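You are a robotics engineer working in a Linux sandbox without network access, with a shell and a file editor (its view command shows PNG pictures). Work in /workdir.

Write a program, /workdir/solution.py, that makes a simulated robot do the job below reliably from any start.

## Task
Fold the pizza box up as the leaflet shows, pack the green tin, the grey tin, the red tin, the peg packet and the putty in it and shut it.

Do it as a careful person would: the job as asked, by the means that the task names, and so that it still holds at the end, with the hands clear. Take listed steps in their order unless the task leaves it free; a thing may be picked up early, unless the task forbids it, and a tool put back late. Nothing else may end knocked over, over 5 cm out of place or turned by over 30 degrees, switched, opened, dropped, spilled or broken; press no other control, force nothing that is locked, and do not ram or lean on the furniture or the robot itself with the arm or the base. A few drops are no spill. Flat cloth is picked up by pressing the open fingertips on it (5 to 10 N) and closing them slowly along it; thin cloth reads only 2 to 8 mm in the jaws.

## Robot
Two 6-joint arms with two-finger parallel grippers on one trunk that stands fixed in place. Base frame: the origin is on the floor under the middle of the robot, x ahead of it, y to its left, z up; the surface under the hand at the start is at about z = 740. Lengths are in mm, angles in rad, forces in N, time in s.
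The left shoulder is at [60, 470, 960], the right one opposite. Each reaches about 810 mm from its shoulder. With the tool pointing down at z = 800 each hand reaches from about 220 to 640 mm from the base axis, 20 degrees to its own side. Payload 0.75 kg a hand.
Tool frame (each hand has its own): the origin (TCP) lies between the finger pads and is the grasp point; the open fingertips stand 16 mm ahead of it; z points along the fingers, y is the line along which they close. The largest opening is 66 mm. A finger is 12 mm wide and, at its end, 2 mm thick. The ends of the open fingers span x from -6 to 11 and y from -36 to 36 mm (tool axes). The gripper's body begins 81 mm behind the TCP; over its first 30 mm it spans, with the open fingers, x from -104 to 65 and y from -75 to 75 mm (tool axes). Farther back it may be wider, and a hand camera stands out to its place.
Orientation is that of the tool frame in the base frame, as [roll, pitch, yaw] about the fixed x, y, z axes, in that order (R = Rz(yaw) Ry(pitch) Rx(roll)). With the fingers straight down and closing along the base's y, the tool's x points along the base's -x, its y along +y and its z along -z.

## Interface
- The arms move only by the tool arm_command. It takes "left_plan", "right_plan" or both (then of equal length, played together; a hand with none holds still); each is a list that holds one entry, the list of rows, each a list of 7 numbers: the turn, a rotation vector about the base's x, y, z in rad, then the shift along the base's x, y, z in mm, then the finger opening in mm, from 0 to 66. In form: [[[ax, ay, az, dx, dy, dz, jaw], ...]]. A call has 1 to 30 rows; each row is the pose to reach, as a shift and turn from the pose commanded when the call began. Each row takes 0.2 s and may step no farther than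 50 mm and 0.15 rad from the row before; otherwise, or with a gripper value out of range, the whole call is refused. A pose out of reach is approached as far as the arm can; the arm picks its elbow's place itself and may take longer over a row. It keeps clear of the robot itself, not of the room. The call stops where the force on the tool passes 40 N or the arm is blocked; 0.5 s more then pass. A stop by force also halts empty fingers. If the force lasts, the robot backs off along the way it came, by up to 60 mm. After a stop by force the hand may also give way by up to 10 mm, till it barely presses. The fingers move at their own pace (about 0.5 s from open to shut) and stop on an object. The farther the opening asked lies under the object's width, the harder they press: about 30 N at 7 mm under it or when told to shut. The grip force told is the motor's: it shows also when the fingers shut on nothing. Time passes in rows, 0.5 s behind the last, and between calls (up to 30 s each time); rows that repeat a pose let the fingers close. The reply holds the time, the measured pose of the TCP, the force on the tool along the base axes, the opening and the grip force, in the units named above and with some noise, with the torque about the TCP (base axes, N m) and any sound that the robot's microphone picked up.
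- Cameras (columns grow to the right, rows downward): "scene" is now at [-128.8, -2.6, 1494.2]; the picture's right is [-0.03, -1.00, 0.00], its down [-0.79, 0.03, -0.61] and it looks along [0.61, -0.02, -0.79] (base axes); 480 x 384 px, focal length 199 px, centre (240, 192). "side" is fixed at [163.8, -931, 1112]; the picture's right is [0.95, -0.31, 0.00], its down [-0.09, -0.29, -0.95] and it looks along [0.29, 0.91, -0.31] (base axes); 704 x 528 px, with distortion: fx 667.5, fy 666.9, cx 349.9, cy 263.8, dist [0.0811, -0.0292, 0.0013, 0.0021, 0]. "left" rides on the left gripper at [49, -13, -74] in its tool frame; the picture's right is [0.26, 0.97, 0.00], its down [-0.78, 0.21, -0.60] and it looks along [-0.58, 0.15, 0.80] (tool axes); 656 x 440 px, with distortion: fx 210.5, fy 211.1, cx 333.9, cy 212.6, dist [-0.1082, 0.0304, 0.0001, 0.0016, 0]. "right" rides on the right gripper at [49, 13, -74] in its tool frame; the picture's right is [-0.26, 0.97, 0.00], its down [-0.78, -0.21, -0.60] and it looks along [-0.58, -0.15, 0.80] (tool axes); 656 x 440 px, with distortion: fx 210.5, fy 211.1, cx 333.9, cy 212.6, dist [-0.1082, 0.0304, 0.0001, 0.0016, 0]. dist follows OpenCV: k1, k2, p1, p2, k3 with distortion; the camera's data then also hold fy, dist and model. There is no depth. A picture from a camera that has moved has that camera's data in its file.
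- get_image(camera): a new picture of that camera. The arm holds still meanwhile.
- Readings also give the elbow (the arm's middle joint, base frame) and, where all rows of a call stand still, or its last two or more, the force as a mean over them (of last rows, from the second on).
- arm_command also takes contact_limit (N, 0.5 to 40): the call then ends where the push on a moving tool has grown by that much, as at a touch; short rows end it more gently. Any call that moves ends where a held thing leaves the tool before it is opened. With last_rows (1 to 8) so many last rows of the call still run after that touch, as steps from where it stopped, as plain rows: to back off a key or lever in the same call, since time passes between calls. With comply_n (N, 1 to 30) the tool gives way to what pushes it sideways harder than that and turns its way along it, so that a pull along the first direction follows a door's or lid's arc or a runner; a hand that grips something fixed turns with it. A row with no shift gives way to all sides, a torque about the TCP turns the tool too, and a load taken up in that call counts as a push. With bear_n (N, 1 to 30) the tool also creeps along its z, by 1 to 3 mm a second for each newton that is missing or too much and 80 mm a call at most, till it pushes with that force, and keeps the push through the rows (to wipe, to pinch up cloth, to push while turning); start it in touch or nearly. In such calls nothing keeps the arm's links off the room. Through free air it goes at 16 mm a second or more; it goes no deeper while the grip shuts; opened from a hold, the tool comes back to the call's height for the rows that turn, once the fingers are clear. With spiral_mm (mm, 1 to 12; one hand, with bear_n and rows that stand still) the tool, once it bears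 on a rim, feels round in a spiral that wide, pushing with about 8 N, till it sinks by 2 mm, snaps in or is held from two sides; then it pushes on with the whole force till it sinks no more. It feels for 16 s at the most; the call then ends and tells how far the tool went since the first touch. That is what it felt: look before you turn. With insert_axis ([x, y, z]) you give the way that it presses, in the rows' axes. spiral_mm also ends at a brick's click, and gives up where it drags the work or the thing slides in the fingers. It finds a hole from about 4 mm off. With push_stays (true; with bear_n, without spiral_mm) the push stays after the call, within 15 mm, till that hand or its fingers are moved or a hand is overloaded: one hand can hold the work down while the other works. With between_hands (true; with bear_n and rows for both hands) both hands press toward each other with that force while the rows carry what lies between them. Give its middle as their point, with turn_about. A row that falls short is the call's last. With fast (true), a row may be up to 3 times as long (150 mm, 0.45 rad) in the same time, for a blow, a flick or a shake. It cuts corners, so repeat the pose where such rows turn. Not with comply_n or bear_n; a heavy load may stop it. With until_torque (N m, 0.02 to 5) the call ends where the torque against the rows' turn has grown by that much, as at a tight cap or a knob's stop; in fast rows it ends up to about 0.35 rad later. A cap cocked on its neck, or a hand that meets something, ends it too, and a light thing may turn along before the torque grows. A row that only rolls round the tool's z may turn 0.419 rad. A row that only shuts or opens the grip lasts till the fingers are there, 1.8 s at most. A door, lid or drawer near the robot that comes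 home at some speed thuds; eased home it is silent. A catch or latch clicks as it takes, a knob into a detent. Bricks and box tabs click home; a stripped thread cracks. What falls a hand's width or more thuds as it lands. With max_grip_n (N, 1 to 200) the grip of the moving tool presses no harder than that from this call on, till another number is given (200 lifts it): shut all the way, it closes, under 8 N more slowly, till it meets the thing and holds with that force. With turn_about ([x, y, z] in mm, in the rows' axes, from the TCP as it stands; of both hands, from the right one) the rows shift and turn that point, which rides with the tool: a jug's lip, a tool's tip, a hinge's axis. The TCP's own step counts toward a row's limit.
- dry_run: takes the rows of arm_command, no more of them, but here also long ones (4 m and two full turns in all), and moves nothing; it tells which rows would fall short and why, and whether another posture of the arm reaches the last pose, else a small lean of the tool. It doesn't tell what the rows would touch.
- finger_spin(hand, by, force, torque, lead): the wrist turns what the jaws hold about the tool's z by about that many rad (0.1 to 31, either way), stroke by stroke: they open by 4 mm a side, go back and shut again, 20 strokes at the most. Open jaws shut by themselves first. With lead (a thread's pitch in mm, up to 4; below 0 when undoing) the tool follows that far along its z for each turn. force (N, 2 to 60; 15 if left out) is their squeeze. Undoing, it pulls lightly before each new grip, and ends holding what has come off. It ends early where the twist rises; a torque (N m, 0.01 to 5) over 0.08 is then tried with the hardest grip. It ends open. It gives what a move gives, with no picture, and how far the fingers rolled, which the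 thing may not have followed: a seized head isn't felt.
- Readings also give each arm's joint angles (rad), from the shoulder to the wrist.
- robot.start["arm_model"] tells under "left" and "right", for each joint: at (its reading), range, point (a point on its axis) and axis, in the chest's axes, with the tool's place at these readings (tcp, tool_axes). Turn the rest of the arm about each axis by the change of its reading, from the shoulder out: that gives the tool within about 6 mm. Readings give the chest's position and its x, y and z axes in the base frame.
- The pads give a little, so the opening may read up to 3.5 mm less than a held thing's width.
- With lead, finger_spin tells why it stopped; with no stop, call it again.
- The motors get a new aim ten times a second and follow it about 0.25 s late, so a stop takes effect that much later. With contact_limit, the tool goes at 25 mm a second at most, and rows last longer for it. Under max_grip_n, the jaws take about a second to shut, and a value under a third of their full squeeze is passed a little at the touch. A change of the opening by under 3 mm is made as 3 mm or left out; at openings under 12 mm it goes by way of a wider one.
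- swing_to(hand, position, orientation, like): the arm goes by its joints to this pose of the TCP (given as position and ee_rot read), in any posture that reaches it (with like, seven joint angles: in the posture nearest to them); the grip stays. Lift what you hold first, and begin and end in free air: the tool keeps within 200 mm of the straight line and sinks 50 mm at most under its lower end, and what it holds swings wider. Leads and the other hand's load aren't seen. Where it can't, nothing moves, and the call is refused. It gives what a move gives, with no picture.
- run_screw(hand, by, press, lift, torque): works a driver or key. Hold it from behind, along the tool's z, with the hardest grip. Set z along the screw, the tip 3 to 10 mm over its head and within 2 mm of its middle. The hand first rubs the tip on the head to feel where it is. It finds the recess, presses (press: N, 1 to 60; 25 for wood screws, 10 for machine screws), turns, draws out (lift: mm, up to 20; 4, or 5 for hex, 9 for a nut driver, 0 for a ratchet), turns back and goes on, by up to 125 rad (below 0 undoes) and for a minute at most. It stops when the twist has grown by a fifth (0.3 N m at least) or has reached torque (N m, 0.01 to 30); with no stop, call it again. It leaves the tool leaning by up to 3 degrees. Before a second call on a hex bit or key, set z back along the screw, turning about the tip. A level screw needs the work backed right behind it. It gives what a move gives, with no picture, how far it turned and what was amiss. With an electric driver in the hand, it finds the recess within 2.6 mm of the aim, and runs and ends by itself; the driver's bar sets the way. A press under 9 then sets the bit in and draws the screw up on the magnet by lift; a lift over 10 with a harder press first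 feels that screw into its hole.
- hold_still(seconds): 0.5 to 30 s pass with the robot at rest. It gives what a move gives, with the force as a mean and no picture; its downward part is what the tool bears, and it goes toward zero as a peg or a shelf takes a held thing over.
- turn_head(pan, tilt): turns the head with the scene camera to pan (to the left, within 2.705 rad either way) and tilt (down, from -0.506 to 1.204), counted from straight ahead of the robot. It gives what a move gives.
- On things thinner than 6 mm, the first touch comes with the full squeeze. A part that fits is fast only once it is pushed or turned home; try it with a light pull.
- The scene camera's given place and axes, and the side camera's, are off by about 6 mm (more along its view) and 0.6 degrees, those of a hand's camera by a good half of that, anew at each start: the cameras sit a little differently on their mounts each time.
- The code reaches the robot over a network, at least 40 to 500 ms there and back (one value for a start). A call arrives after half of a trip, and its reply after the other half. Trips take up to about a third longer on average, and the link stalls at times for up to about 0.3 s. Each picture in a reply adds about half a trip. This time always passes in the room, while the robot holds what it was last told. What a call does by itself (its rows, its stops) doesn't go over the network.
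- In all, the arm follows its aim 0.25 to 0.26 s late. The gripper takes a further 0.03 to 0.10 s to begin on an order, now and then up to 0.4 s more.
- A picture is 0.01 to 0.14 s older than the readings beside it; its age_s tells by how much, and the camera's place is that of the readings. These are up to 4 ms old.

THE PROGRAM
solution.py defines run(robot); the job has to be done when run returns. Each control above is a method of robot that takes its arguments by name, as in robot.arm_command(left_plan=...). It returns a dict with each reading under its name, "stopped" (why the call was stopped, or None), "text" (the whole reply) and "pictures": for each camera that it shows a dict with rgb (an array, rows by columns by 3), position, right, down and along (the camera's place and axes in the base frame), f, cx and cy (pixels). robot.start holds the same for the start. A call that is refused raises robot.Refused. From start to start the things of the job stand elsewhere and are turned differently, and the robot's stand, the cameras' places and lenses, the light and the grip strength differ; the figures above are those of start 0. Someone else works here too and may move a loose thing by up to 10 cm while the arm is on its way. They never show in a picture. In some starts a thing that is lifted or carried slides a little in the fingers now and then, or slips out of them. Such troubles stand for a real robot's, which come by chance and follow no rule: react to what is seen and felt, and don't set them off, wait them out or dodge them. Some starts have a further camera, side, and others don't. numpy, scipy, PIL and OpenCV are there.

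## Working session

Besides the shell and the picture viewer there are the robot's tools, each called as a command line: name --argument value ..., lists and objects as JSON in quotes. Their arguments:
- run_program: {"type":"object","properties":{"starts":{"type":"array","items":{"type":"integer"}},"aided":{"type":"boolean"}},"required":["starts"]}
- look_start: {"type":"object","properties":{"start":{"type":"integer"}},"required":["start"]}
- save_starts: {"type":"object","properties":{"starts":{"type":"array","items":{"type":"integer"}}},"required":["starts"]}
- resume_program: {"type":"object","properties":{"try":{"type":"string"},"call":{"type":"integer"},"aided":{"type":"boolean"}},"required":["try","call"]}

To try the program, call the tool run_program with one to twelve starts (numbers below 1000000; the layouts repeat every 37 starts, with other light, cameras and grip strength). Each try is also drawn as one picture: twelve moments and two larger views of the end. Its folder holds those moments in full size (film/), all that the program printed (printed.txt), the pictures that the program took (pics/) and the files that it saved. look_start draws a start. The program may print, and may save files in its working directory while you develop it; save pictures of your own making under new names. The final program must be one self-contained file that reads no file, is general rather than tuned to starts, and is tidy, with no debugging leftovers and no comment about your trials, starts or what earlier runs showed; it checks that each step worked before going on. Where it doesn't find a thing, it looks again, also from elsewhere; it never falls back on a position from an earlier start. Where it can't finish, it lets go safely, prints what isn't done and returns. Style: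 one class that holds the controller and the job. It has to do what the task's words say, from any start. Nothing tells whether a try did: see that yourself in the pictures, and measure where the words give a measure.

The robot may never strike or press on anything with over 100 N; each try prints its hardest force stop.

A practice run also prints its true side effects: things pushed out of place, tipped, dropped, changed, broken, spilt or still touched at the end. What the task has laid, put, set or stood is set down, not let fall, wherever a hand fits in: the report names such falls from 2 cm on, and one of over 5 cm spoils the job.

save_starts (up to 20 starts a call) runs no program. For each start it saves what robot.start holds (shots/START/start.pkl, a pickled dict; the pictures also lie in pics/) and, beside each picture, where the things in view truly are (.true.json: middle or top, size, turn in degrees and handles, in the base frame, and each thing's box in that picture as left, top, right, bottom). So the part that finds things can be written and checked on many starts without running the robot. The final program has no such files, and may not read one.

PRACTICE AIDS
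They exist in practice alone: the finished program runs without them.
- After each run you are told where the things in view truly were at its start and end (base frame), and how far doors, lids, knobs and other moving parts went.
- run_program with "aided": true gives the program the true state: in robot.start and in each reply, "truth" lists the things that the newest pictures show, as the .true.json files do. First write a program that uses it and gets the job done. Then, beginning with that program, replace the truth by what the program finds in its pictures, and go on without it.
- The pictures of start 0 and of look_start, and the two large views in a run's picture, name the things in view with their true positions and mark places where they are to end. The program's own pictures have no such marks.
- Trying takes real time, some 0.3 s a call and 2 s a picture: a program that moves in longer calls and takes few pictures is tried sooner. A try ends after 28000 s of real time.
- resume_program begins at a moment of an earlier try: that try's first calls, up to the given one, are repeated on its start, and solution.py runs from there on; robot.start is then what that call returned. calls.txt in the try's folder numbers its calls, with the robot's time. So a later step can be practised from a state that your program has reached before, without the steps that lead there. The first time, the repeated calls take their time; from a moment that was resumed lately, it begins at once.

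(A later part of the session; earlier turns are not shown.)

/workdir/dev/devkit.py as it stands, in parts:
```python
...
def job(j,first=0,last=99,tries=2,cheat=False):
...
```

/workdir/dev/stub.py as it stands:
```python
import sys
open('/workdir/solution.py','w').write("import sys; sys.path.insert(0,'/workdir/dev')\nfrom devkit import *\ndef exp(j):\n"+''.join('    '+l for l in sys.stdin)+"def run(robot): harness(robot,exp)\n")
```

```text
truly, at the start (base frame, mm): pizza box middle [337.0, 101.0, 741.0], turned 163.0 degrees; green tin middle [563.0, 148.0, 752.0], turned 8.0 degrees; pizza box inside top [336.0, 100.0, 743.0], turned 163.0 degrees; grey tin middle [541.0, -15.0, 752.0], turned -52.0 degrees; red tin middle [573.0, 296.0, 752.0], turned -153.0 degrees; peg packet middle [531.0, -172.0, 749.0], turned 178.0 degrees; putty middle [505.0, -88.0, 750.0], turned 144.0 degrees; pizza box left lid wing middle [366.0, -165.0, 741.0], turned to 0.0 degrees (shut 90.0, open 0.0); pizza box left back ear middle [413.0, -51.0, 741.0], turned to 0.0 degrees (shut 90.0, open 0.0); pizza box back wall middle [300.0, -16.0, 741.0], turned to -0.0 degrees (shut 90.0, open 0.0); pizza box lid middle [265.0, -129.0, 741.0], turned to 0.0 degrees (shut 90.0, open 0.0); pizza box lid flap middle [231.0, -237.0, 741.0], turned to 0.0 degrees (shut 90.0, open 0.0); pizza box front wall middle [374.0, 219.0, 741.0], turned to -0.0 degrees (shut 90.0, open 0.0); pizza box right back ear middle [187.0, 20.0, 741.0], turned to 0.0 degrees (shut 90.0, open 0.0); pizza box left side middle [449.0, 66.0, 741.0], turned to 0.0 degrees (shut 90.0, open 0.0); pizza box right side middle [224.0, 137.0, 741.0], turned to 0.0 degrees (shut 90.0, open 0.0)
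truly, at the end (base frame, mm): pizza box middle [349.0, -9.0, 741.0], turned -180.0 degrees; green tin middle [349.0, 33.0, 755.0], turned 98.0 degrees; pizza box inside top [349.0, -11.0, 743.0], turned -180.0 degrees; grey tin middle [404.0, 7.0, 755.0], turned -81.0 degrees; red tin middle [292.0, 8.0, 755.0], turned -153.0 degrees; peg packet middle [385.0, -52.0, 752.0], turned 91.0 degrees; putty middle [315.0, -53.0, 753.0], turned -90.0 degrees; pizza box wall top middle [348.0, 85.0, 794.0], turned to 92.4 degrees (shut 90.0, open 0.0); pizza box left front ear middle [410.0, 85.0, 768.0], turned to 89.6 degrees (shut 90.0, open 0.0); pizza box lid flap middle [348.0, 76.0, 773.0], turned to 87.4 degrees (shut 90.0, open 0.0); pizza box front wall middle [348.0, 88.0, 768.0], turned to 89.5 degrees (shut 90.0, open 0.0); pizza box inner wall middle [348.0, 81.0, 768.0], turned to 86.8 degrees (shut 90.0, open 0.0); pizza box right front ear middle [286.0, 84.0, 768.0], turned to 89.6 degrees (shut 90.0, open 0.0); pizza box lid middle [349.0, -16.0, 795.0], turned to 92.3 degrees (shut 90.0, open 0.0); pizza box left lid wing middle [436.0, -12.0, 774.0], turned to 89.2 degrees (shut 90.0, open 0.0); pizza box left side middle [440.0, -8.0, 768.0], turned to 89.6 degrees (shut 90.0, open 0.0)
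truly, parts that move: pizza box left lid wing turns from 90 (shut) to 0 (open) degrees: 0 at the start, 0 to 152.6 on the way, 89.2 at the end; pizza box left back ear turns from 90 (shut) to 0 (open) degrees: 0 at the start, -26.6 to 148.5 on the way, 89.5 at the end; pizza box back wall turns from 90 (shut) to 0 (open) degrees: -0 at the start, -1 to 90.5 on the way, 87.6 at the end; pizza box lid turns from 90 (shut) to 0 (open) degrees: 0 at the start, -3.5 to 92.4 on the way, 92.3 at the end; pizza box lid flap turns from 90 (shut) to 0 (open) degrees: 0 at the start, -19.7 to 124.6 on the way, 87.4 at the end; pizza box front wall turns from 90 (shut) to 0 (open) degrees: -0 at the start, -0 to 90.5 on the way, 89.5 at the end; pizza box right back ear turns from 90 (shut) to 0 (open) degrees: 0 at the start, -21.8 to 149.8 on the way, 89.5 at the end; pizza box left side turns from 90 (shut) to 0 (open) degrees: 0 at the start, 0 to 145.8 on the way, 89.6 at the end
The box is folded, packed and shut.

start 27: the program ran to its end; ended at 925 s after 366 calls; force stops 0; side effects: none; picture: runs/078_start27/film.png
truly, at the start (base frame, mm): pizza box middle [370.0, -53.0, 741.0], turned 156.0 degrees; green tin middle [564.0, 119.0, 752.0], turned 4.0 degrees; pizza box inside top [369.0, -54.0, 743.0], turned 156.0 degrees; grey tin middle [637.0, 106.0, 752.0], turned 8.0 degrees; red tin middle [546.0, 225.0, 752.0], turned -144.0 degrees; peg packet middle [616.0, -70.0, 749.0], turned -50.0 degrees; putty middle [582.0, -195.0, 750.0], turned 157.0 degrees; model hull middle [435.0, 680.0, 776.0], turned -90.0 degrees; pizza box back wall middle [319.0, -165.0, 741.0], turned to -0.0 degrees (shut 90.0, open 0.0); pizza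 box right back ear middle [212.0, -116.0, 741.0], turned to 0.0 degrees (shut 90.0, open 0.0); pizza box right side middle [262.0, -4.0, 741.0], turned to 0.0 degrees (shut 90.0, open 0.0); pizza box left back ear middle [427.0, -213.0, 741.0], turned to 0.0 degrees (shut 90.0, open 0.0); pizza box left side middle [478.0, -101.0, 741.0], turned to 0.0 degrees (shut 90.0, open 0.0); mast tower middle [557.0, 730.0, 771.0], turned -90.0 degrees; pizza box lid middle [271.0, -273.0, 741.0], turned to 0.0 degrees (shut 90.0, open 0.0); bridge middle [557.0, 810.0, 759.0], turned -90.0 degrees
truly, at the end (base frame, mm): pizza box middle [346.0, -11.0, 741.0], turned 180.0 degrees; green tin middle [345.0, 30.0, 755.0], turned 94.0 degrees; pizza box inside top [346.0, -13.0, 743.0], turned 180.0 degrees; grey tin middle [398.0, 3.0, 755.0], turned 38.0 degrees; red tin middle [290.0, 8.0, 755.0], turned -144.0 degrees; peg packet middle [381.0, -51.0, 752.0], turned -89.0 degrees; putty middle [310.0, -57.0, 753.0], turned -90.0 degrees; pizza box wall top middle [347.0, 83.0, 795.0], turned to 87.6 degrees (shut 90.0, open 0.0); pizza box left front ear middle [409.0, 82.0, 768.0], turned to 89.6 degrees (shut 90.0, open 0.0); pizza box lid flap middle [347.0, 74.0, 774.0], turned to 87.7 degrees (shut 90.0, open 0.0); pizza box front wall middle [347.0, 86.0, 768.0], turned to 89.5 degrees (shut 90.0, open 0.0); pizza box inner wall middle [347.0, 79.0, 769.0], turned to 91.7 degrees (shut 90.0, open 0.0); pizza box right front ear middle [285.0, 83.0, 768.0], turned to 89.6 degrees (shut 90.0, open 0.0); pizza box lid middle [346.0, -18.0, 795.0], turned to 91.9 degrees (shut 90.0, open 0.0); pizza box left lid wing middle [434.0, -15.0, 774.0], turned to 89.1 degrees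 (shut 90.0, open 0.0); pizza box left side middle [438.0, -12.0, 768.0], turned to 89.6 degrees (shut 90.0, open 0.0)
truly, parts that move: pizza box back wall turns from 90 (shut) to 0 (open) degrees: -0 at the start, -0.7 to 90.5 on the way, 87.6 at the end; pizza box right back ear turns from 90 (shut) to 0 (open) degrees: 0 at the start, -24.9 to 149.4 on the way, 89.5 at the end; pizza box right side turns from 90 (shut) to 0 (open) degrees: 0 at the start, 0 to 145.2 on the way, 89.4 at the end; pizza box left back ear turns from 90 (shut) to 0 (open) degrees: 0 at the start, -26.3 to 149.8 on the way, 89.5 at the end; pizza box left side turns from 90 (shut) to 0 (open) degrees: 0 at the start, 0 to 145.8 on the way, 89.6 at the end; pizza box lid turns from 90 (shut) to 0 (open) degrees: 0 at the start, -8.4 to 92 on the way, 91.9 at the end; pizza box front wall turns from 90 (shut) to 0 (open) degrees: -0 at the start, -0 to 90.6 on the way, 89.5 at the end; pizza box wall top turns from 90 (shut) to 0 (open) degrees: -0 at the start, -0 to 97.1 on the way, 87.6 at the end
Trouble with the front wall: the inner wall isn't between the fingers
The box is folded, packed and shut.

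start 28: the program ran to its end; ended at 927 s after 366 calls; force stops 0; side effects: none; picture: runs/078_start28/film.png
truly, at the start (base frame, mm): pizza box middle [346.0, 41.0, 741.0], turned 177.0 degrees; green tin middle [547.0, 24.0, 752.0], turned 42.0 degrees; pizza box inside top [346.0, 39.0, 743.0], turned 177.0 degrees; grey tin middle [591.0, 222.0, 752.0], turned 141.0 degrees; red tin middle [552.0, -46.0, 752.0], turned -90.0 degrees; peg packet middle [567.0, -105.0, 749.0], turned -176.0 degrees; putty middle [520.0, -237.0, 750.0], turned 56.0 degrees; pizza box wall top middle [354.0, 194.0, 741.0], turned to -0.0 degrees (shut 90.0, open 0.0); pizza box inner wall middle [356.0, 223.0, 741.0], turned to -0.0 degrees (shut 90.0, open 0.0); pizza box front wall middle [353.0, 164.0, 741.0], turned to -0.0 degrees (shut 90.0, open 0.0); pizza box left front ear middle [470.0, 157.0, 741.0], turned to -0.0 degrees (shut 90.0, open 0.0); small gun middle [395.0, 346.0, 747.0], turned -90.0 degrees; small gun middle [445.0, 346.0, 747.0], turned -90.0 degrees; small gun middle [345.0, 346.0, 747.0], turned -90.0 degrees; anchor locker middle [507.0, 320.0, 747.0], turned -90.0 degrees; pizza box right front ear middle [235.0, 170.0, 741.0], turned to -0.0 degrees (shut 90.0, open 0.0)
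truly, at the end (base frame, mm): pizza box middle [343.0, -12.0, 741.0], turned -180.0 degrees; green tin middle [342.0, 32.0, 755.0], turned 162.0 degrees; pizza box inside top [343.0, -13.0, 743.0], turned -180.0 degrees; grey tin middle [395.0, 8.0, 755.0], turned 141.0 degrees; red tin middle [284.0, 8.0, 755.0], turned -60.0 degrees; peg packet middle [379.0, -52.0, 752.0], turned 93.0 degrees; putty middle [309.0, -52.0, 753.0], turned -30.0 degrees; pizza box wall top middle [343.0, 82.0, 795.0], turned to 87.9 degrees (shut 90.0, open 0.0); pizza box left front ear middle [405.0, 82.0, 768.0], turned to 89.6 degrees (shut 90.0, open 0.0); pizza box front wall middle [343.0, 85.0, 768.0], turned to 89.5 degrees (shut 90.0, open 0.0); pizza box lid flap middle [343.0, 74.0, 771.0], turned to 86.8 degrees (shut 90.0, open 0.0); pizza box inner wall middle [343.0, 78.0, 769.0], turned to 91.3 degrees (shut 90.0, open 0.0); pizza box right front ear middle [280.0, 81.0, 768.0], turned to 89.6 degrees (shut 90.0, open 0.0); pizza box lid middle [343.0, -19.0, 794.0], turned to 92.9 degrees (shut 90.0, open 0.0); pizza box left lid wing middle [431.0, -15.0, 773.0], turned to 88.6 degrees (shut 90.0, open 0.0); pizza box left side middle [435.0, -11.0, 768.0], turned to 89.7 degrees (shut 90.0, open 0.0)
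truly, parts that move: pizza box wall top turns from 90 (shut) to 0 (open) degrees: -0 at the start, -0 to 97.2 on the way, 87.9 at the end; pizza box inner wall turns from 90 (shut) to 0 (open) degrees: -0 at the start, -0 to 110.9 on the way, 91.3 at the end; pizza box front wall turns from 90 (shut) to 0 (open) degrees: -0 at the start, -0 to 90.5 on the way, 89.5 at the end; pizza box left front ear turns from 90 (shut) to 0 (open) degrees: -0 at the start, -27.9 to 149.2 on the way, 89.6 at the end; pizza box right front ear turns from 90 (shut) to 0 (open) degrees: -0 at the start, -25.7 to 149.8 on the way, 89.6 at the end; pizza box lid turns from 90 (shut) to 0 (open) degrees: 0 at the start, -6.3 to 92.9 on the way, 92.9 at the end; pizza box back wall turns from 90 (shut) to 0 (open) degrees: -0 at the start, -0.5 to 90.5 on the way, 87.6 at the end; pizza box right lid wing turns from 90 (shut) to 0 (open) degrees: 0 at the start, 0 to 151.4 on the way, 90.1 at the end
The box is folded, packed and shut.

start 29: the program ran to its end; ended at 1049 s after 442 calls; force stops 0; side effects: none; picture: runs/078_start29/film.png
truly, at the start (base frame, mm): pizza box middle [347.0, -82.0, 741.0], turned -170.0 degrees; green tin middle [540.0, 122.0, 752.0], turned -101.0 degrees; pizza box inside top [347.0, -84.0, 743.0], turned -170.0 degrees; grey tin middle [576.0, 189.0, 752.0], turned -122.0 degrees; red tin middle [570.0, 61.0, 752.0], turned -137.0 degrees; peg packet middle [572.0, -143.0, 749.0], turned -99.0 degrees; putty middle [567.0, -277.0, 750.0], turned -102.0 degrees; pizza box back wall middle [369.0, -204.0, 741.0], turned to -0.0 degrees (shut 90.0, open 0.0); pizza box lid middle [390.0, -320.0, 741.0], turned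 to 0.0 degrees (shut 90.0, open 0.0); pizza box left back ear middle [485.0, -182.0, 741.0], turned to 0.0 degrees (shut 90.0, open 0.0); pizza box left lid wing middle [497.0, -304.0, 741.0], turned to 0.0 degrees (shut 90.0, open 0.0); pizza box right back ear middle [253.0, -224.0, 741.0], turned to 0.0 degrees (shut 90.0, open 0.0); model hull middle [385.0, 680.0, 776.0], turned -90.0 degrees; pizza box right lid wing middle [285.0, -343.0, 741.0], turned to 0.0 degrees (shut 90.0, open 0.0); pizza box left side middle [463.0, -61.0, 741.0], turned to 0.0 degrees (shut 90.0, open 0.0); pizza box lid flap middle [411.0, -431.0, 741.0], turned to 0.0 degrees (shut 90.0, open 0.0)
truly, at the end (base frame, mm): pizza box middle [347.0, -5.0, 741.0], turned -180.0 degrees; green tin middle [344.0, 38.0, 755.0], turned -9.0 degrees; pizza box inside top [347.0, -6.0, 743.0], turned -180.0 degrees; grey tin middle [398.0, 15.0, 755.0], turned -121.0 degrees; red tin middle [290.0, 17.0, 755.0], turned 74.0 degrees; peg packet middle [386.0, -43.0, 752.0], turned -90.0 degrees; putty middle [312.0, -50.0, 753.0], turned 91.0 degrees; pizza box wall top middle [346.0, 89.0, 795.0], turned to 87.2 degrees (shut 90.0, open 0.0); pizza box left front ear middle [409.0, 89.0, 768.0], turned to 89.6 degrees (shut 90.0, open 0.0); pizza box front wall middle [346.0, 92.0, 768.0], turned to 89.5 degrees (shut 90.0, open 0.0); pizza box lid flap middle [346.0, 81.0, 771.0], turned to 87.0 degrees (shut 90.0, open 0.0); pizza box inner wall middle [346.0, 85.0, 769.0], turned to 92.0 degrees (shut 90.0, open 0.0); pizza box right front ear middle [284.0, 88.0, 768.0], turned to 89.6 degrees (shut 90.0, open 0.0); pizza box lid middle [347.0, -12.0, 794.0], turned to 92.8 degrees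 (shut 90.0, open 0.0); pizza box left lid wing middle [434.0, -8.0, 773.0], turned to 88.6 degrees (shut 90.0, open 0.0); pizza box left side middle [438.0, -4.0, 768.0], turned to 89.6 degrees (shut 90.0, open 0.0)
truly, parts that move: pizza box back wall turns from 90 (shut) to 0 (open) degrees: -0 at the start, -0.5 to 90.5 on the way, 87.6 at the end; pizza box lid turns from 90 (shut) to 0 (open) degrees: 0 at the start, -3.4 to 92.8 on the way, 92.8 at the end; pizza box left back ear turns from 90 (shut) to 0 (open) degrees: 0 at the start, -24.7 to 149.9 on the way, 89.5 at the end; pizza box left lid wing turns from 90 (shut) to 0 (open) degrees: 0 at the start, 0 to 150.1 on the way, 88.6 at the end; pizza box right back ear turns from 90 (shut) to 0 (open) degrees: 0 at the start, -24 to 149.2 on the way, 89.5 at the end; pizza box right lid wing turns from 90 (shut) to 0 (open) degrees: 0 at the start, 0 to 149.4 on the way, 88.9 at the end; pizza box left side turns from 90 (shut) to 0 (open) degrees: 0 at the start, 0 to 145.2 on the way, 89.6 at the end; pizza box lid flap turns from 90 (shut) to 0 (open) degrees: 0 at the start, -20.5 to 122.1 on the way, 87 at the end
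Trouble with the near side: the fingertip slid off the near side
Trouble with the near side: the fingertip slid off the near side
Trouble with the near side: the fingertip slid off the near side
Trouble with the near side: the fingertip slid off the near side
Trouble with the near side: the fingertip slid off the near side
The box is folded, packed and shut.

start 30: the program ran to its end; ended at 989 s after 403 calls; force stops 0; side effects: none; picture: runs/078_start30/film.png
truly, at the start (base frame, mm): pizza box middle [335.0, -8.0, 741.0], turned 171.0 degrees; green tin middle [444.0, 297.0, 752.0], turned 124.0 degrees; pizza box inside top [334.0, -9.0, 743.0], turned 171.0 degrees; grey tin middle [537.0, 207.0, 752.0], turned 77.0 degrees; red tin middle [571.0, -89.0, 752.0], turned -103.0 degrees; peg packet middle [549.0, 73.0, 749.0], turned 162.0 degrees; putty middle [489.0, -269.0, 750.0], turned 117.0 degrees; pizza box inner wall middle [362.0, 173.0, 741.0], turned to -0.0 degrees (shut 90.0, open 0.0); pizza box wall top middle [358.0, 144.0, 741.0], turned to -0.0 degrees (shut 90.0, open 0.0); pizza box front wall middle [353.0, 114.0, 741.0], turned to -0.0 degrees (shut 90.0, open 0.0); pizza box left front ear middle [470.0, 96.0, 741.0], turned to -0.0 degrees (shut 90.0, open 0.0); pizza box back wall middle [316.0, -130.0, 741.0], turned to -0.0 degrees (shut 90.0, open 0.0); pizza box right front ear middle [236.0, 131.0, 741.0], turned to -0.0 degrees (shut 90.0, open 0.0); pizza box left back ear middle [433.0, -147.0, 741.0], turned to 0.0 degrees (shut 90.0, open 0.0); pizza box lid middle [299.0, -246.0, 741.0], turned to 0.0 degrees (shut 90.0, open 0.0); pizza box right back ear middle [200.0, -111.0, 741.0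], turned to 0.0 degrees (shut 90.0, open 0.0)
truly, at the end (base frame, mm): pizza box middle [342.0, -8.0, 741.0], turned 179.0 degrees; green tin middle [341.0, 36.0, 755.0], turned -117.0 degrees; pizza box inside top [342.0, -10.0, 743.0], turned 179.0 degrees; grey tin middle [287.0, 10.0, 755.0], turned -13.0 degrees; red tin middle [397.0, 9.0, 755.0], turned -104.0 degrees; peg packet middle [375.0, -48.0, 752.0], turned 118.0 degrees; putty middle [310.0, -46.0, 753.0], turned -150.0 degrees; pizza box wall top middle [344.0, 85.0, 795.0], turned to 87.7 degrees (shut 90.0, open 0.0); pizza box left front ear middle [406.0, 84.0, 768.0], turned to 89.6 degrees (shut 90.0, open 0.0); pizza box front wall middle [344.0, 88.0, 768.0], turned to 89.5 degrees (shut 90.0, open 0.0); pizza box inner wall middle [344.0, 81.0, 769.0], turned to 91.5 degrees (shut 90.0, open 0.0); pizza box lid flap middle [344.0, 77.0, 770.0], turned to 86.7 degrees (shut 90.0, open 0.0); pizza box right front ear middle [282.0, 86.0, 768.0], turned to 89.6 degrees (shut 90.0, open 0.0); pizza box lid middle [342.0, -16.0, 793.0], turned to 93.1 degrees (shut 90.0, open 0.0); pizza box left lid wing middle [430.0, -14.0, 772.0], turned to 89.4 degrees (shut 90.0, open 0.0); pizza box left side middle [434.0, -10.0, 768.0], turned to 89.8 degrees (shut 90.0, open 0.0)
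truly, parts that move: pizza box inner wall turns from 90 (shut) to 0 (open) degrees: -0 at the start, -1.6 to 111 on the way, 91.5 at the end; pizza box wall top turns from 90 (shut) to 0 (open) degrees: -0 at the start, -0 to 97.1 on the way, 87.7 at the end; pizza box front wall turns from 90 (shut) to 0 (open) degrees: -0 at the start, -0 to 90.5 on the way, 89.5 at the end; pizza box left front ear turns from 90 (shut) to 0 (open) degrees: -0 at the start, -27.4 to 149.6 on the way, 89.6 at the end; pizza box back wall turns from 90 (shut) to 0 (open) degrees: -0 at the start, -0.9 to 90.5 on the way, 87.7 at the end; pizza box right front ear turns from 90 (shut) to 0 (open) degrees: -0 at the start, -17.4 to 149.8 on the way, 89.6 at the end; pizza box left back ear turns from 90 (shut) to 0 (open) degrees: 0 at the start, -27.4 to 149.4 on the way, 89.5 at the end; pizza box lid turns from 90 (shut) to 0 (open) degrees: 0 at the start, -3.5 to 93.1 on the way, 93.1 at the end
Trouble with laying the blank out: the putty slipped from the fingers
Trouble with the front wall: the inner wall isn't between the fingers
The box is folded, packed and shut.

start 31: the program ran to its end; ended at 1052 s after 387 calls; force stops 0; side effects: none; picture: runs/078_start31/film.png
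truly, at the start (base frame, mm): pizza box middle [308.0, -106.0, 741.0], turned 149.0 degrees; green tin middle [502.0, 151.0, 752.0], turned -53.0 degrees; pizza box inside top [307.0, -107.0, 743.0], turned 149.0 degrees; grey tin middle [554.0, 88.0, 752.0], turned 111.0 degrees; red tin middle [574.0, 33.0, 752.0], turned -179.0 degrees; peg packet middle [521.0, -137.0, 749.0], turned 132.0 degrees; putty middle [512.0, 1.0, 750.0], turned 175.0 degrees; pizza box left side middle [410.0, -166.0, 741.0], turned to 0.0 degrees (shut 90.0, open 0.0); pizza box left back ear middle [347.0, -271.0, 741.0], turned to 0.0 degrees (shut 90.0, open 0.0); pizza box back wall middle [245.0, -212.0, 741.0], turned to -0.0 degrees (shut 90.0, open 0.0); pizza box left front ear middle [472.0, -60.0, 741.0], turned to -0.0 degrees (shut 90.0, open 0.0); pizza box right front ear middle [269.0, 60.0, 741.0], turned to -0.0 degrees (shut 90.0, open 0.0); pizza box inner wall middle [401.0, 51.0, 741.0], turned to -0.0 degrees (shut 90.0, open 0.0); pizza box wall top middle [386.0, 26.0, 741.0], turned to -0.0 degrees (shut 90.0, open 0.0); pizza box front wall middle [371.0, 0.0, 741.0], turned to -0.0 degrees (shut 90.0, open 0.0); pizza box right side middle [206.0, -46.0, 741.0], turned to 0.0 degrees (shut 90.0, open 0.0)
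truly, at the end (base frame, mm): pizza box middle [347.0, -9.0, 741.0], turned 180.0 degrees; green tin middle [346.0, 32.0, 755.0], turned 36.0 degrees; pizza box inside top [347.0, -11.0, 743.0], turned 180.0 degrees; grey tin middle [398.0, 8.0, 755.0], turned 140.0 degrees; red tin middle [293.0, 8.0, 755.0], turned 151.0 degrees; peg packet middle [382.0, -50.0, 752.0], turned 90.0 degrees; putty middle [311.0, -51.0, 753.0], turned -89.0 degrees; pizza box wall top middle [347.0, 84.0, 795.0], turned to 88.2 degrees (shut 90.0, open 0.0); pizza box left front ear middle [410.0, 84.0, 768.0], turned to 89.6 degrees (shut 90.0, open 0.0); pizza box front wall middle [347.0, 87.0, 768.0], turned to 89.5 degrees (shut 90.0, open 0.0); pizza box lid flap middle [347.0, 76.0, 770.0], turned to 86.7 degrees (shut 90.0, open 0.0); pizza box inner wall middle [347.0, 80.0, 769.0], turned to 91.1 degrees (shut 90.0, open 0.0); pizza box right front ear middle [285.0, 84.0, 768.0], turned to 89.6 degrees (shut 90.0, open 0.0); pizza box lid middle [347.0, -17.0, 793.0], turned to 93.1 degrees (shut 90.0, open 0.0); pizza box left lid wing middle [434.0, -13.0, 772.0], turned to 89.0 degrees (shut 90.0, open 0.0); pizza box left side middle [439.0, -10.0, 768.0], turned to 89.6 degrees (shut 90.0, open 0.0)
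truly, parts that move: pizza box left side turns from 90 (shut) to 0 (open) degrees: 0 at the start, 0 to 145 on the way, 89.6 at the end; pizza box left back ear turns from 90 (shut) to 0 (open) degrees: 0 at the start, -24.3 to 150.1 on the way, 89.5 at the end; pizza box back wall turns from 90 (shut) to 0 (open) degrees: -0 at the start, -0.7 to 90.5 on the way, 87.6 at the end; pizza box left front ear turns from 90 (shut) to 0 (open) degrees: -0 at the start, -24.4 to 150.3 on the way, 89.6 at the end; pizza box right front ear turns from 90 (shut) to 0 (open) degrees: -0 at the start, -26.6 to 150.1 on the way, 89.6 at the end; pizza box inner wall turns from 90 (shut) to 0 (open) degrees: -0 at the start, -0 to 111.4 on the way, 91.1 at the end; pizza box wall top turns from 90 (shut) to 0 (open) degrees: -0 at the start, -0 to 96.9 on the way, 88.2 at the end; pizza box front wall turns from 90 (shut) to 0 (open) degrees: -0 at the start, -0 to 90.5 on the way, 89.5 at the end
The box is folded, packed and shut.
```

```bash
cd /workdir && cat dev/devkit.py | head -120; : > dev/resume.txt; python3 dev/stub.py <<'E'
job(j,0,3,6)
E
```

```text
"""dev harness: builds the program from src/, adds logging + checkpoints."""
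import glob, pickle, os, time, json, sys, traceback
SRC=''.join(open(f).read() for f in sorted(glob.glob(os.environ.get('SRCDIR','/workdir/src')+'/*.py')))
for _q in filter(None,os.environ.get('SUB','').split(';;')): _a,_b=_q.split('=>'); assert _a in SRC; SRC=SRC.replace(_a,_b)
_p=f'/tmp/built_{os.getpid()}.py'; open(_p,'w').write(SRC)
exec(compile(SRC,_p,'exec')); Setback=globals().get('Setback',RuntimeError)
np.set_printoptions(suppress=True,linewidth=200,precision=1)
TN={'front wall':'front','wall top':'top','inner wall':'inner','back wall':'back','lid':'lid','lid flap':'flap'}
for a,b in(('left','far'),('right','near')):
    TN.update({a+' side':b+' side',a+' front ear':b+' front ear',a+' back ear':b+' back ear',a+' lid wing':b+' wing'})
SH={n:''.join(w[0] for w in n.split()).upper() if ' ' in n else n for n in PANELS}
def tangles(truth): return {TN[t['name'][10:]]:t['now'] for t in truth or [] if t['name'][10:] in TN and 'now' in t}
def tstr(truth):
    b=[t for t in truth or [] if t['name']=='pizza box']
    s='box %.0f %.0f %.0f y%.0f t%s '%(*b[0]['centre'],(b[0]['yaw'])%360-180,b[0]['tilt']) if b else ''
    return s+' '.join('%s=%.*f'%(SH[n],abs(a)<10,a) for n,a in sorted(tangles(truth).items()) if abs(a)>=.3)
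class Spy:
    def __init__(s,robot,n=0): s._r=robot; s.Refused=robot.Refused; s.start=robot.start; s.n=n; s.log=[]; s.truth=robot.start.get('truth'); s.job=None; s.fits=[]; s.known={t['name']:dict(t,n=n) for t in s.truth or []}
    def __getattr__(s,name):
        def f(**kw):
            s.n+=1; r=getattr(s._r,name)(**kw); s.truth=r.get('truth'); s.known.update({t['name']:dict(t,n=s.n) for t in s.truth or []})
            s.log.append((s.n,name,kw,{k:v for k,v in r.items() if k!='pictures'},s.job.state() if s.job else None))
            if r.get('stopped'): print('  !! call',s.n,'stopped:',r['stopped'])
            for k in r:
                if not k.startswith(('left','right','chest','head','stop')) and k not in('stopped','text','time','truth','pictures','taken'): print('  ** call',s.n,k,r[k])
            return r
        return f
class Dev(PizzaBoxJob):
    def __init__(s,robot):
        s.t0=time.time()
        if robot.start['time']>0.01:
            path=open('/workdir/dev/resume.txt').read().strip(); d=pickle.load(open(path,'rb'))
            s.robot=Spy(robot,d.pop('_n')); s.__dict__.update(d); s.reply=robot.start if 'left_position' in robot.start else d['reply']; s.resumed=True
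        else: super().__init__(Spy(robot)); s.resumed=False
        s.robot.job=s
        for a in s.arms.values(): a.__dict__.setdefault('most_push',30)
        s.__dict__.setdefault('goal',WORK_PLACE)
    def state(s): return pickle.dumps(dict({k:v for k,v in s.__dict__.items() if k not in('robot','t0','reply')},_n=s.robot.n,reply={k:v for k,v in s.reply.items() if k!='pictures'}))
    def check(s,name):
        s.reply=s.robot.hold_still(seconds=.5); open(f'ck_{name}.pkl','wb').write(s.state()); print('CHECKPOINT',name,'call',s.robot.n,'t',s.reply['time'],'real',round(time.time()-s.t0))
    def err(s,h): return s.box()[:3,:3].T@(s.tip(h)[:3,3]-s.aim(h)[:3,3])
    def say(s,tag,*hands,pics=()):
        for c in pics: s.look(c)
        print(f'[{s.robot.n}] {tag}',*[f"{h[0].upper()} {apply(inverse(s.box()),s.tip(h)[:3,3])} e{s.err(h)} g{s.reply[h+'_finger_gap']:.0f} f{np.round(s.reply[h+'_wrist_force']).astype(int)}" for h in hands],'|',*s.changed())
    dbg=say
    def changed(s):
        old=s.__dict__.setdefault('_old',{}); T=s.robot.truth; new={SH[n]:'%.*f'%(int(.5<abs(a)<5),a+.001) for n,a in tangles(T).items()}; new.update(box=tstr([t for t in T or [] if t['name']=='pizza box'])[4:-1])
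        out=[f'{k}={v}' for k,v in sorted(new.items()) if v and old.get(k,'0').lstrip('-')!=v.lstrip('-')]; old.update(new); return out
    def true_place(s):
        b=[t for t in s.robot.truth or [] if t['name']=='pizza box']
        return np.array([b[0]['centre'][0]+5,b[0]['centre'][1]-.7,s.true_yaw(b[0])]) if b else s.place
    def true_yaw(s,b):
        P={t['name'][10:]:np.array(t['pivot'][:2]) for t in s.robot.truth if 'pivot' in t}
        if 'front wall' in P and 'back wall' in P: d=P['front wall']-P['back wall']; return (np.arctan2(-d[0],d[1])+np.radians(b['yaw']%360-180))/2
        return np.radians(b['yaw']%360-180)
    def locate(s):
        if hasattr(s,'dry'): return
        s.place=s.true_place(); s.angles.update(tangles(s.robot.truth))
    def bm(s,speed=150,**paths): return s.move({h:p if isinstance(p,list) else [p] for h,p in paths.items()},speed)
def harness(robot,fn):
    j=Dev(robot); so=sys.stdout; sys.stdout=open('out.txt','w',buffering=1)
    open('built.py','w').write(SRC)
    try: fn(j)
    except Exception: traceback.print_exc(file=sys.stdout)
    finally: pickle.dump(j.robot.log,open('log.pkl','wb')); pickle.dump(j.robot.fits,open('fits.pkl','wb')); print('real',round(time.time()-j.t0)); sys.stdout=so
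def loadpic(path):
    p=json.load(open(path[:-4]+'.json')); p['rgb']=cv2.imread(path)[:,:,::-1].copy(); return p


# ---- v2 harness: whole job with truth comparison
def _true_place(s):
    T=s.robot.known; b=T['pizza box']; yaw=np.radians(b['yaw']%360-180)
    return np.array([*b['centre'][:2],yaw])
def _tomine(s,p):
    F=s.__dict__.get('_fix',np.eye(4))@on_table(p); return np.array([F[0,3],F[1,3],np.arctan2(F[1,0],F[0,0])])
def _calibrate(s,views):
    r=PizzaBoxJob.calibrate(s,views)
    if s.robot.known: s._fix=s.box()@inverse(on_table(_true_place(s))); print('frame offset',(s.place-_true_place(s))*(1,1,57.3))
    return r
def _fit_box(s,views,moved):
    if not s.robot.known: 
        q=PizzaBoxJob.fit_box(s,views,moved); print(f'[{s.robot.n}] fit {q:.2f}',s.place*(1,1,57.3),' '.join('%s=%.0f'%(SH[n],a) for n,a in s.angles.items() if a)); return q
    before=(s.place.copy(),dict(s.angles)); q=PizzaBoxJob.fit_box(s,views,moved)
    tp=_tomine(s,_true_place(s)); ta=tangles(list(s.robot.known.values())); fresh=tangles([t for t in s.robot.known.values() if t['n']>=s.robot.n-2])
    s.robot.fits.append(dict(n=s.robot.n,before=before,moved=moved,place=tp,angles=ta,fresh=fresh,errors=pickle.loads(pickle.dumps(s.errors))))
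    e=(s.place-tp)*(1,1,57.3); bad={n:a for n,a in fresh.items() if abs(a-s.angles[n])>2.5}
    print(f'[{s.robot.n}] fit {q:.2f}',s.place*(1,1,57.3),'err',e,' '.join('%s=%.0f(%.0f)'%(SH[n],s.angles[n],a) for n,a in fresh.items() if n in bad or n in moved))
    if CHEAT:
        if np.abs(e).max()>3: s.place=tp; print('  CHEAT place')
        s.angles.update({n:a for n,a in bad.items() if abs(a-s.angles[n])>4}); q=1
    return q
CHEAT=False
Dev.calibrate=_calibrate; Dev.fit_box=_fit_box; del Dev.locate
def _dbg(s,tag,*hands,pics=(),thing=None):
    if thing in s.robot.known:
        t=s.robot.known[thing]; p=_tomine(s,[*t['centre'][:2],np.radians(t['yaw'])]); e=(s.things[thing]-p)*(1,1,57.3); e[2]=0 if THINGS[thing].round else (e[2]+90)%180-90
        tag+=f" err {e} z {t['centre'][2]:.0f} tilt {t['tilt']}"
    s.say(tag,*hands,pics=pics)
Dev.dbg=_dbg
def job(j,first=0,last=99,tries=2,cheat=False):
    global CHEAT; CHEAT=cheat
    for k,(title,step) in enumerate(j.steps()):
        if first<=k<=last:
            print('== STEP',k,title)
            if not j.attempt(title,step,tries):
                print('FAILED',k,title); j.say('end',pics=['scene']); return
            j.check(str(k))
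    print('FINISHED')
```

run_program --starts '[29,22,112]' --aided true

```text
start 29: the program ran to its end; ended at 419 s after 199 calls; force stops 1, the hardest at 40 N; side effects: none; picture: runs/079_start29/film.png
truly, at the start (base frame, mm): pizza box middle [347.0, -82.0, 741.0], turned -170.0 degrees; green tin middle [540.0, 122.0, 752.0], turned -101.0 degrees; pizza box inside top [347.0, -84.0, 743.0], turned -170.0 degrees; grey tin middle [576.0, 189.0, 752.0], turned -122.0 degrees; red tin middle [570.0, 61.0, 752.0], turned -137.0 degrees; peg packet middle [572.0, -143.0, 749.0], turned -99.0 degrees; putty middle [567.0, -277.0, 750.0], turned -102.0 degrees; pizza box back wall middle [369.0, -204.0, 741.0], turned to -0.0 degrees (shut 90.0, open 0.0); pizza box lid middle [390.0, -320.0, 741.0], turned to 0.0 degrees (shut 90.0, open 0.0); pizza box left back ear middle [485.0, -182.0, 741.0], turned to 0.0 degrees (shut 90.0, open 0.0); pizza box left lid wing middle [497.0, -304.0, 741.0], turned to 0.0 degrees (shut 90.0, open 0.0); pizza box right back ear middle [253.0, -224.0, 741.0], turned to 0.0 degrees (shut 90.0, open 0.0); model hull middle [385.0, 680.0, 776.0], turned -90.0 degrees; pizza box right lid wing middle [285.0, -343.0, 741.0], turned to 0.0 degrees (shut 90.0, open 0.0); pizza box left side middle [463.0, -61.0, 741.0], turned to 0.0 degrees (shut 90.0, open 0.0); pizza box lid flap middle [411.0, -431.0, 741.0], turned to 0.0 degrees (shut 90.0, open 0.0)
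truly, at the end (base frame, mm): pizza box middle [393.0, -9.0, 741.0], turned -177.0 degrees; green tin middle [519.0, 193.0, 752.0], turned -100.0 degrees; pizza box inside top [393.0, -10.0, 743.0], turned -177.0 degrees; grey tin middle [576.0, 189.0, 752.0], turned -122.0 degrees; red tin middle [570.0, 61.0, 752.0], turned -137.0 degrees; peg packet middle [572.0, -143.0, 749.0], turned -99.0 degrees; putty middle [568.0, -277.0, 750.0], turned -100.0 degrees; pizza box left front ear middle [484.0, 119.0, 768.0], turned to -10.2 degrees (shut 90.0, open 0.0); pizza box front wall middle [385.0, 114.0, 742.0], turned to 0.1 degrees (shut 90.0, open 0.0); pizza box wall top middle [384.0, 144.0, 742.0], turned to -0.0 degrees (shut 90.0, open 0.0); pizza box inner wall middle [382.0, 174.0, 742.0], turned to -0.0 degrees (shut 90.0, open 0.0); pizza box right front ear middle [287.0, 107.0, 768.0], turned to -11.7 degrees (shut 90.0, open 0.0); pizza box left side middle [486.0, -3.0, 768.0], turned to 85.5 degrees (shut 90.0, open 0.0); pizza box lid middle [407.0, -249.0, 741.0], turned to -0.0 degrees (shut 90.0, open 0.0); pizza box lid flap middle [414.0, -363.0, 742.0], turned to 0.2 degrees (shut 90.0, open 0.0); pizza box right side middle [300.0, -14.0, 768.0], turned to 86.7 degrees (shut 90.0, open 0.0)
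truly, parts that move: pizza box back wall turns from 90 (shut) to 0 (open) degrees: -0 at the start, -0 to 0.1 on the way, 0 at the end; pizza box lid turns from 90 (shut) to 0 (open) degrees: 0 at the start, 0 to 0 on the way, -0 at the end; pizza box left back ear turns from 90 (shut) to 0 (open) degrees: 0 at the start, -24.2 to 0.1 on the way, -10.4 at the end; pizza box left lid wing turns from 90 (shut) to 0 (open) degrees: 0 at the start, 0 to 0.4 on the way, 0.4 at the end; pizza box right back ear turns from 90 (shut) to 0 (open) degrees: 0 at the start, -26.2 to 0.1 on the way, -11.7 at the end; pizza box right lid wing turns from 90 (shut) to 0 (open) degrees: 0 at the start, 0 to 0.2 on the way, 0.2 at the end; pizza box left side turns from 90 (shut) to 0 (open) degrees: 0 at the start, 0 to 145 on the way, 85.5 at the end; pizza box lid flap turns from 90 (shut) to 0 (open) degrees: 0 at the start, 0 to 0.3 on the way, 0.2 at the end

start 22: the program ran to its end; ended at 342 s after 160 calls; force stops 0; side effects: none; picture: runs/079_start22/film.png
truly, at the start (base frame, mm): pizza box middle [335.0, -100.0, 741.0], turned -173.0 degrees; green tin middle [518.0, 144.0, 752.0], turned -119.0 degrees; pizza box inside top [335.0, -102.0, 743.0], turned -173.0 degrees; grey tin middle [559.0, 205.0, 752.0], turned -130.0 degrees; red tin middle [516.0, 22.0, 752.0], turned 59.0 degrees; peg packet middle [542.0, -56.0, 749.0], turned -138.0 degrees; putty middle [540.0, -193.0, 750.0], turned -112.0 degrees; pizza box back wall middle [350.0, -223.0, 741.0], turned to -0.0 degrees (shut 90.0, open 0.0); pizza box right side middle [218.0, -114.0, 741.0], turned to 0.0 degrees (shut 90.0, open 0.0); pizza box right back ear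 middle [232.0, -236.0, 741.0], turned to 0.0 degrees (shut 90.0, open 0.0); pizza box left side middle [452.0, -86.0, 741.0], turned to 0.0 degrees (shut 90.0, open 0.0); pizza box inner wall middle [314.0, 81.0, 741.0], turned to -0.0 degrees (shut 90.0, open 0.0); pizza box left back ear middle [467.0, -208.0, 741.0], turned to 0.0 degrees (shut 90.0, open 0.0); pizza box front wall middle [321.0, 22.0, 741.0], turned to -0.0 degrees (shut 90.0, open 0.0); pizza box wall top middle [317.0, 52.0, 741.0], turned to -0.0 degrees (shut 90.0, open 0.0); pizza box right front ear middle [204.0, 8.0, 741.0], turned to -0.0 degrees (shut 90.0, open 0.0)
truly, at the end (base frame, mm): pizza box middle [385.0, -17.0, 741.0], turned -179.0 degrees; green tin middle [571.0, 121.0, 752.0], turned -150.0 degrees; pizza box inside top [385.0, -18.0, 743.0], turned -179.0 degrees; grey tin middle [559.0, 205.0, 752.0], turned -130.0 degrees; red tin middle [573.0, -132.0, 752.0], turned 28.0 degrees; peg packet middle [572.0, -298.0, 749.0], turned -121.0 degrees; putty middle [572.0, -222.0, 750.0], turned -121.0 degrees; pizza box left front ear middle [480.0, 108.0, 768.0], turned to -9.3 degrees (shut 90.0, open 0.0); pizza box front wall middle [382.0, 107.0, 742.0], turned to 0.1 degrees (shut 90.0, open 0.0); pizza box wall top middle [381.0, 137.0, 742.0], turned to -0.0 degrees (shut 90.0, open 0.0); pizza box inner wall middle [381.0, 166.0, 742.0], turned to -0.0 degrees (shut 90.0, open 0.0); pizza box right front ear middle [283.0, 103.0, 768.0], turned to -11.5 degrees (shut 90.0, open 0.0); pizza box lid middle [391.0, -258.0, 741.0], turned to -0.0 degrees (shut 90.0, open 0.0); pizza box left side middle [478.0, -14.0, 768.0], turned to 85.8 degrees (shut 90.0,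 open 0.0); pizza box lid flap middle [393.0, -371.0, 742.0], turned to 0.2 degrees (shut 90.0, open 0.0); pizza box right side middle [292.0, -19.0, 768.0], turned to 86.6 degrees (shut 90.0, open 0.0)
truly, parts that move: pizza box back wall turns from 90 (shut) to 0 (open) degrees: -0 at the start, -0 to 0.1 on the way, 0 at the end; pizza box right side turns from 90 (shut) to 0 (open) degrees: 0 at the start, 0 to 145.5 on the way, 86.6 at the end; pizza box right back ear turns from 90 (shut) to 0 (open) degrees: 0 at the start, -25.6 to 0 on the way, -11.5 at the end; pizza box left side turns from 90 (shut) to 0 (open) degrees: 0 at the start, 0 to 144.4 on the way, 85.8 at the end; pizza box inner wall turns from 90 (shut) to 0 (open) degrees: -0 at the start, -0 to -0 on the way, -0 at the end; pizza box left back ear turns from 90 (shut) to 0 (open) degrees: 0 at the start, -22.6 to 0 on the way, -9.3 at the end; pizza box front wall turns from 90 (shut) to 0 (open) degrees: -0 at the start, -0 to 0.1 on the way, 0.1 at the end; pizza box wall top turns from 90 (shut) to 0 (open) degrees: -0 at the start, -0 to -0 on the way, -0 at the end

start 112: the program ran to its end; ended at 280 s after 118 calls; force stops 0; side effects: none; picture: runs/079_start112/film.png
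truly, at the start (base frame, mm): pizza box middle [308.0, 9.0, 741.0], turned 180.0 degrees; green tin middle [674.0, 145.0, 752.0], turned -70.0 degrees; pizza box inside top [308.0, 7.0, 743.0], turned 180.0 degrees; grey tin middle [573.0, 90.0, 752.0], turned 92.0 degrees; red tin middle [562.0, -20.0, 752.0], turned -136.0 degrees; peg packet middle [550.0, -162.0, 749.0], turned 4.0 degrees; putty middle [532.0, -234.0, 750.0], turned -14.0 degrees; pizza box wall top middle [308.0, 162.0, 741.0], turned to -0.0 degrees (shut 90.0, open 0.0); pizza box front wall middle [308.0, 132.0, 741.0], turned to -0.0 degrees (shut 90.0, open 0.0); pizza box inner wall middle [308.0, 192.0, 741.0], turned to -0.0 degrees (shut 90.0, open 0.0); pizza box left lid wing middle [416.0, -236.0, 741.0], turned to 0.0 degrees (shut 90.0, open 0.0); pizza box left front ear middle [426.0, 132.0, 741.0], turned to -0.0 degrees (shut 90.0, open 0.0); pizza box right front ear middle [190.0, 132.0, 741.0], turned to -0.0 degrees (shut 90.0, open 0.0); pizza box lid middle [308.0, -232.0, 741.0], turned to 0.0 degrees (shut 90.0, open 0.0); pizza box left back ear middle [426.0, -113.0, 741.0], turned to 0.0 degrees (shut 90.0, open 0.0); pizza box lid flap middle [308.0, -346.0, 741.0], turned to 0.0 degrees (shut 90.0, open 0.0)
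truly, at the end (base frame, mm): pizza box middle [385.0, -12.0, 742.0], turned -180.0 degrees; green tin middle [674.0, 145.0, 752.0], turned -70.0 degrees; pizza box inside top [385.0, -13.0, 743.0], turned -180.0 degrees; grey tin middle [573.0, 90.0, 752.0], turned 92.0 degrees; red tin middle [524.0, 191.0, 752.0], turned -76.0 degrees; peg packet middle [570.0, -190.0, 749.0], turned -88.0 degrees; putty middle [571.0, -281.0, 750.0], turned -60.0 degrees; pizza box left front ear middle [484.0, 111.0, 768.0], turned to -11.8 degrees (shut 90.0, open 0.0); pizza box front wall middle [385.0, 112.0, 742.0], turned to 0.0 degrees (shut 90.0, open 0.0); pizza box wall top middle [384.0, 142.0, 742.0], turned to 0.0 degrees (shut 90.0, open 0.0); pizza box inner wall middle [384.0, 171.0, 742.0], turned to -0.0 degrees (shut 90.0, open 0.0); pizza box right front ear middle [286.0, 110.0, 768.0], turned to -10.7 degrees (shut 90.0, open 0.0); pizza box left side middle [478.0, -11.0, 768.0], turned to 86.6 degrees (shut 90.0, open 0.0); pizza box lid middle [386.0, -253.0, 741.0], turned to 0.0 degrees (shut 90.0, open 0.0); pizza box right side middle [292.0, -12.0, 768.0], turned to 86.3 degrees (shut 90.0, open 0.0); pizza box lid flap middle [386.0, -366.0, 742.0], turned to 0.3 degrees (shut 90.0, open 0.0)
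truly, parts that move: pizza box wall top turns from 90 (shut) to 0 (open) degrees: -0 at the start, -0 to -0 on the way, 0 at the end; pizza box front wall turns from 90 (shut) to 0 (open) degrees: -0 at the start, -0 to -0 on the way, 0 at the end; pizza box inner wall turns from 90 (shut) to 0 (open) degrees: -0 at the start, -0 to -0 on the way, -0 at the end; pizza box left lid wing turns from 90 (shut) to 0 (open) degrees: 0 at the start, 0 to 0.3 on the way, 0.3 at the end; pizza box left front ear turns from 90 (shut) to 0 (open) degrees: -0 at the start, -26.5 to -0 on the way, -11.8 at the end; pizza box right front ear turns from 90 (shut) to 0 (open) degrees: -0 at the start, -24 to -0 on the way, -10.7 at the end; pizza box lid turns from 90 (shut) to 0 (open) degrees: 0 at the start, 0 to 0 on the way, 0 at the end; pizza box left back ear turns from 90 (shut) to 0 (open) degrees: 0 at the start, -26.5 to 0.1 on the way, -11.9 at the end
```

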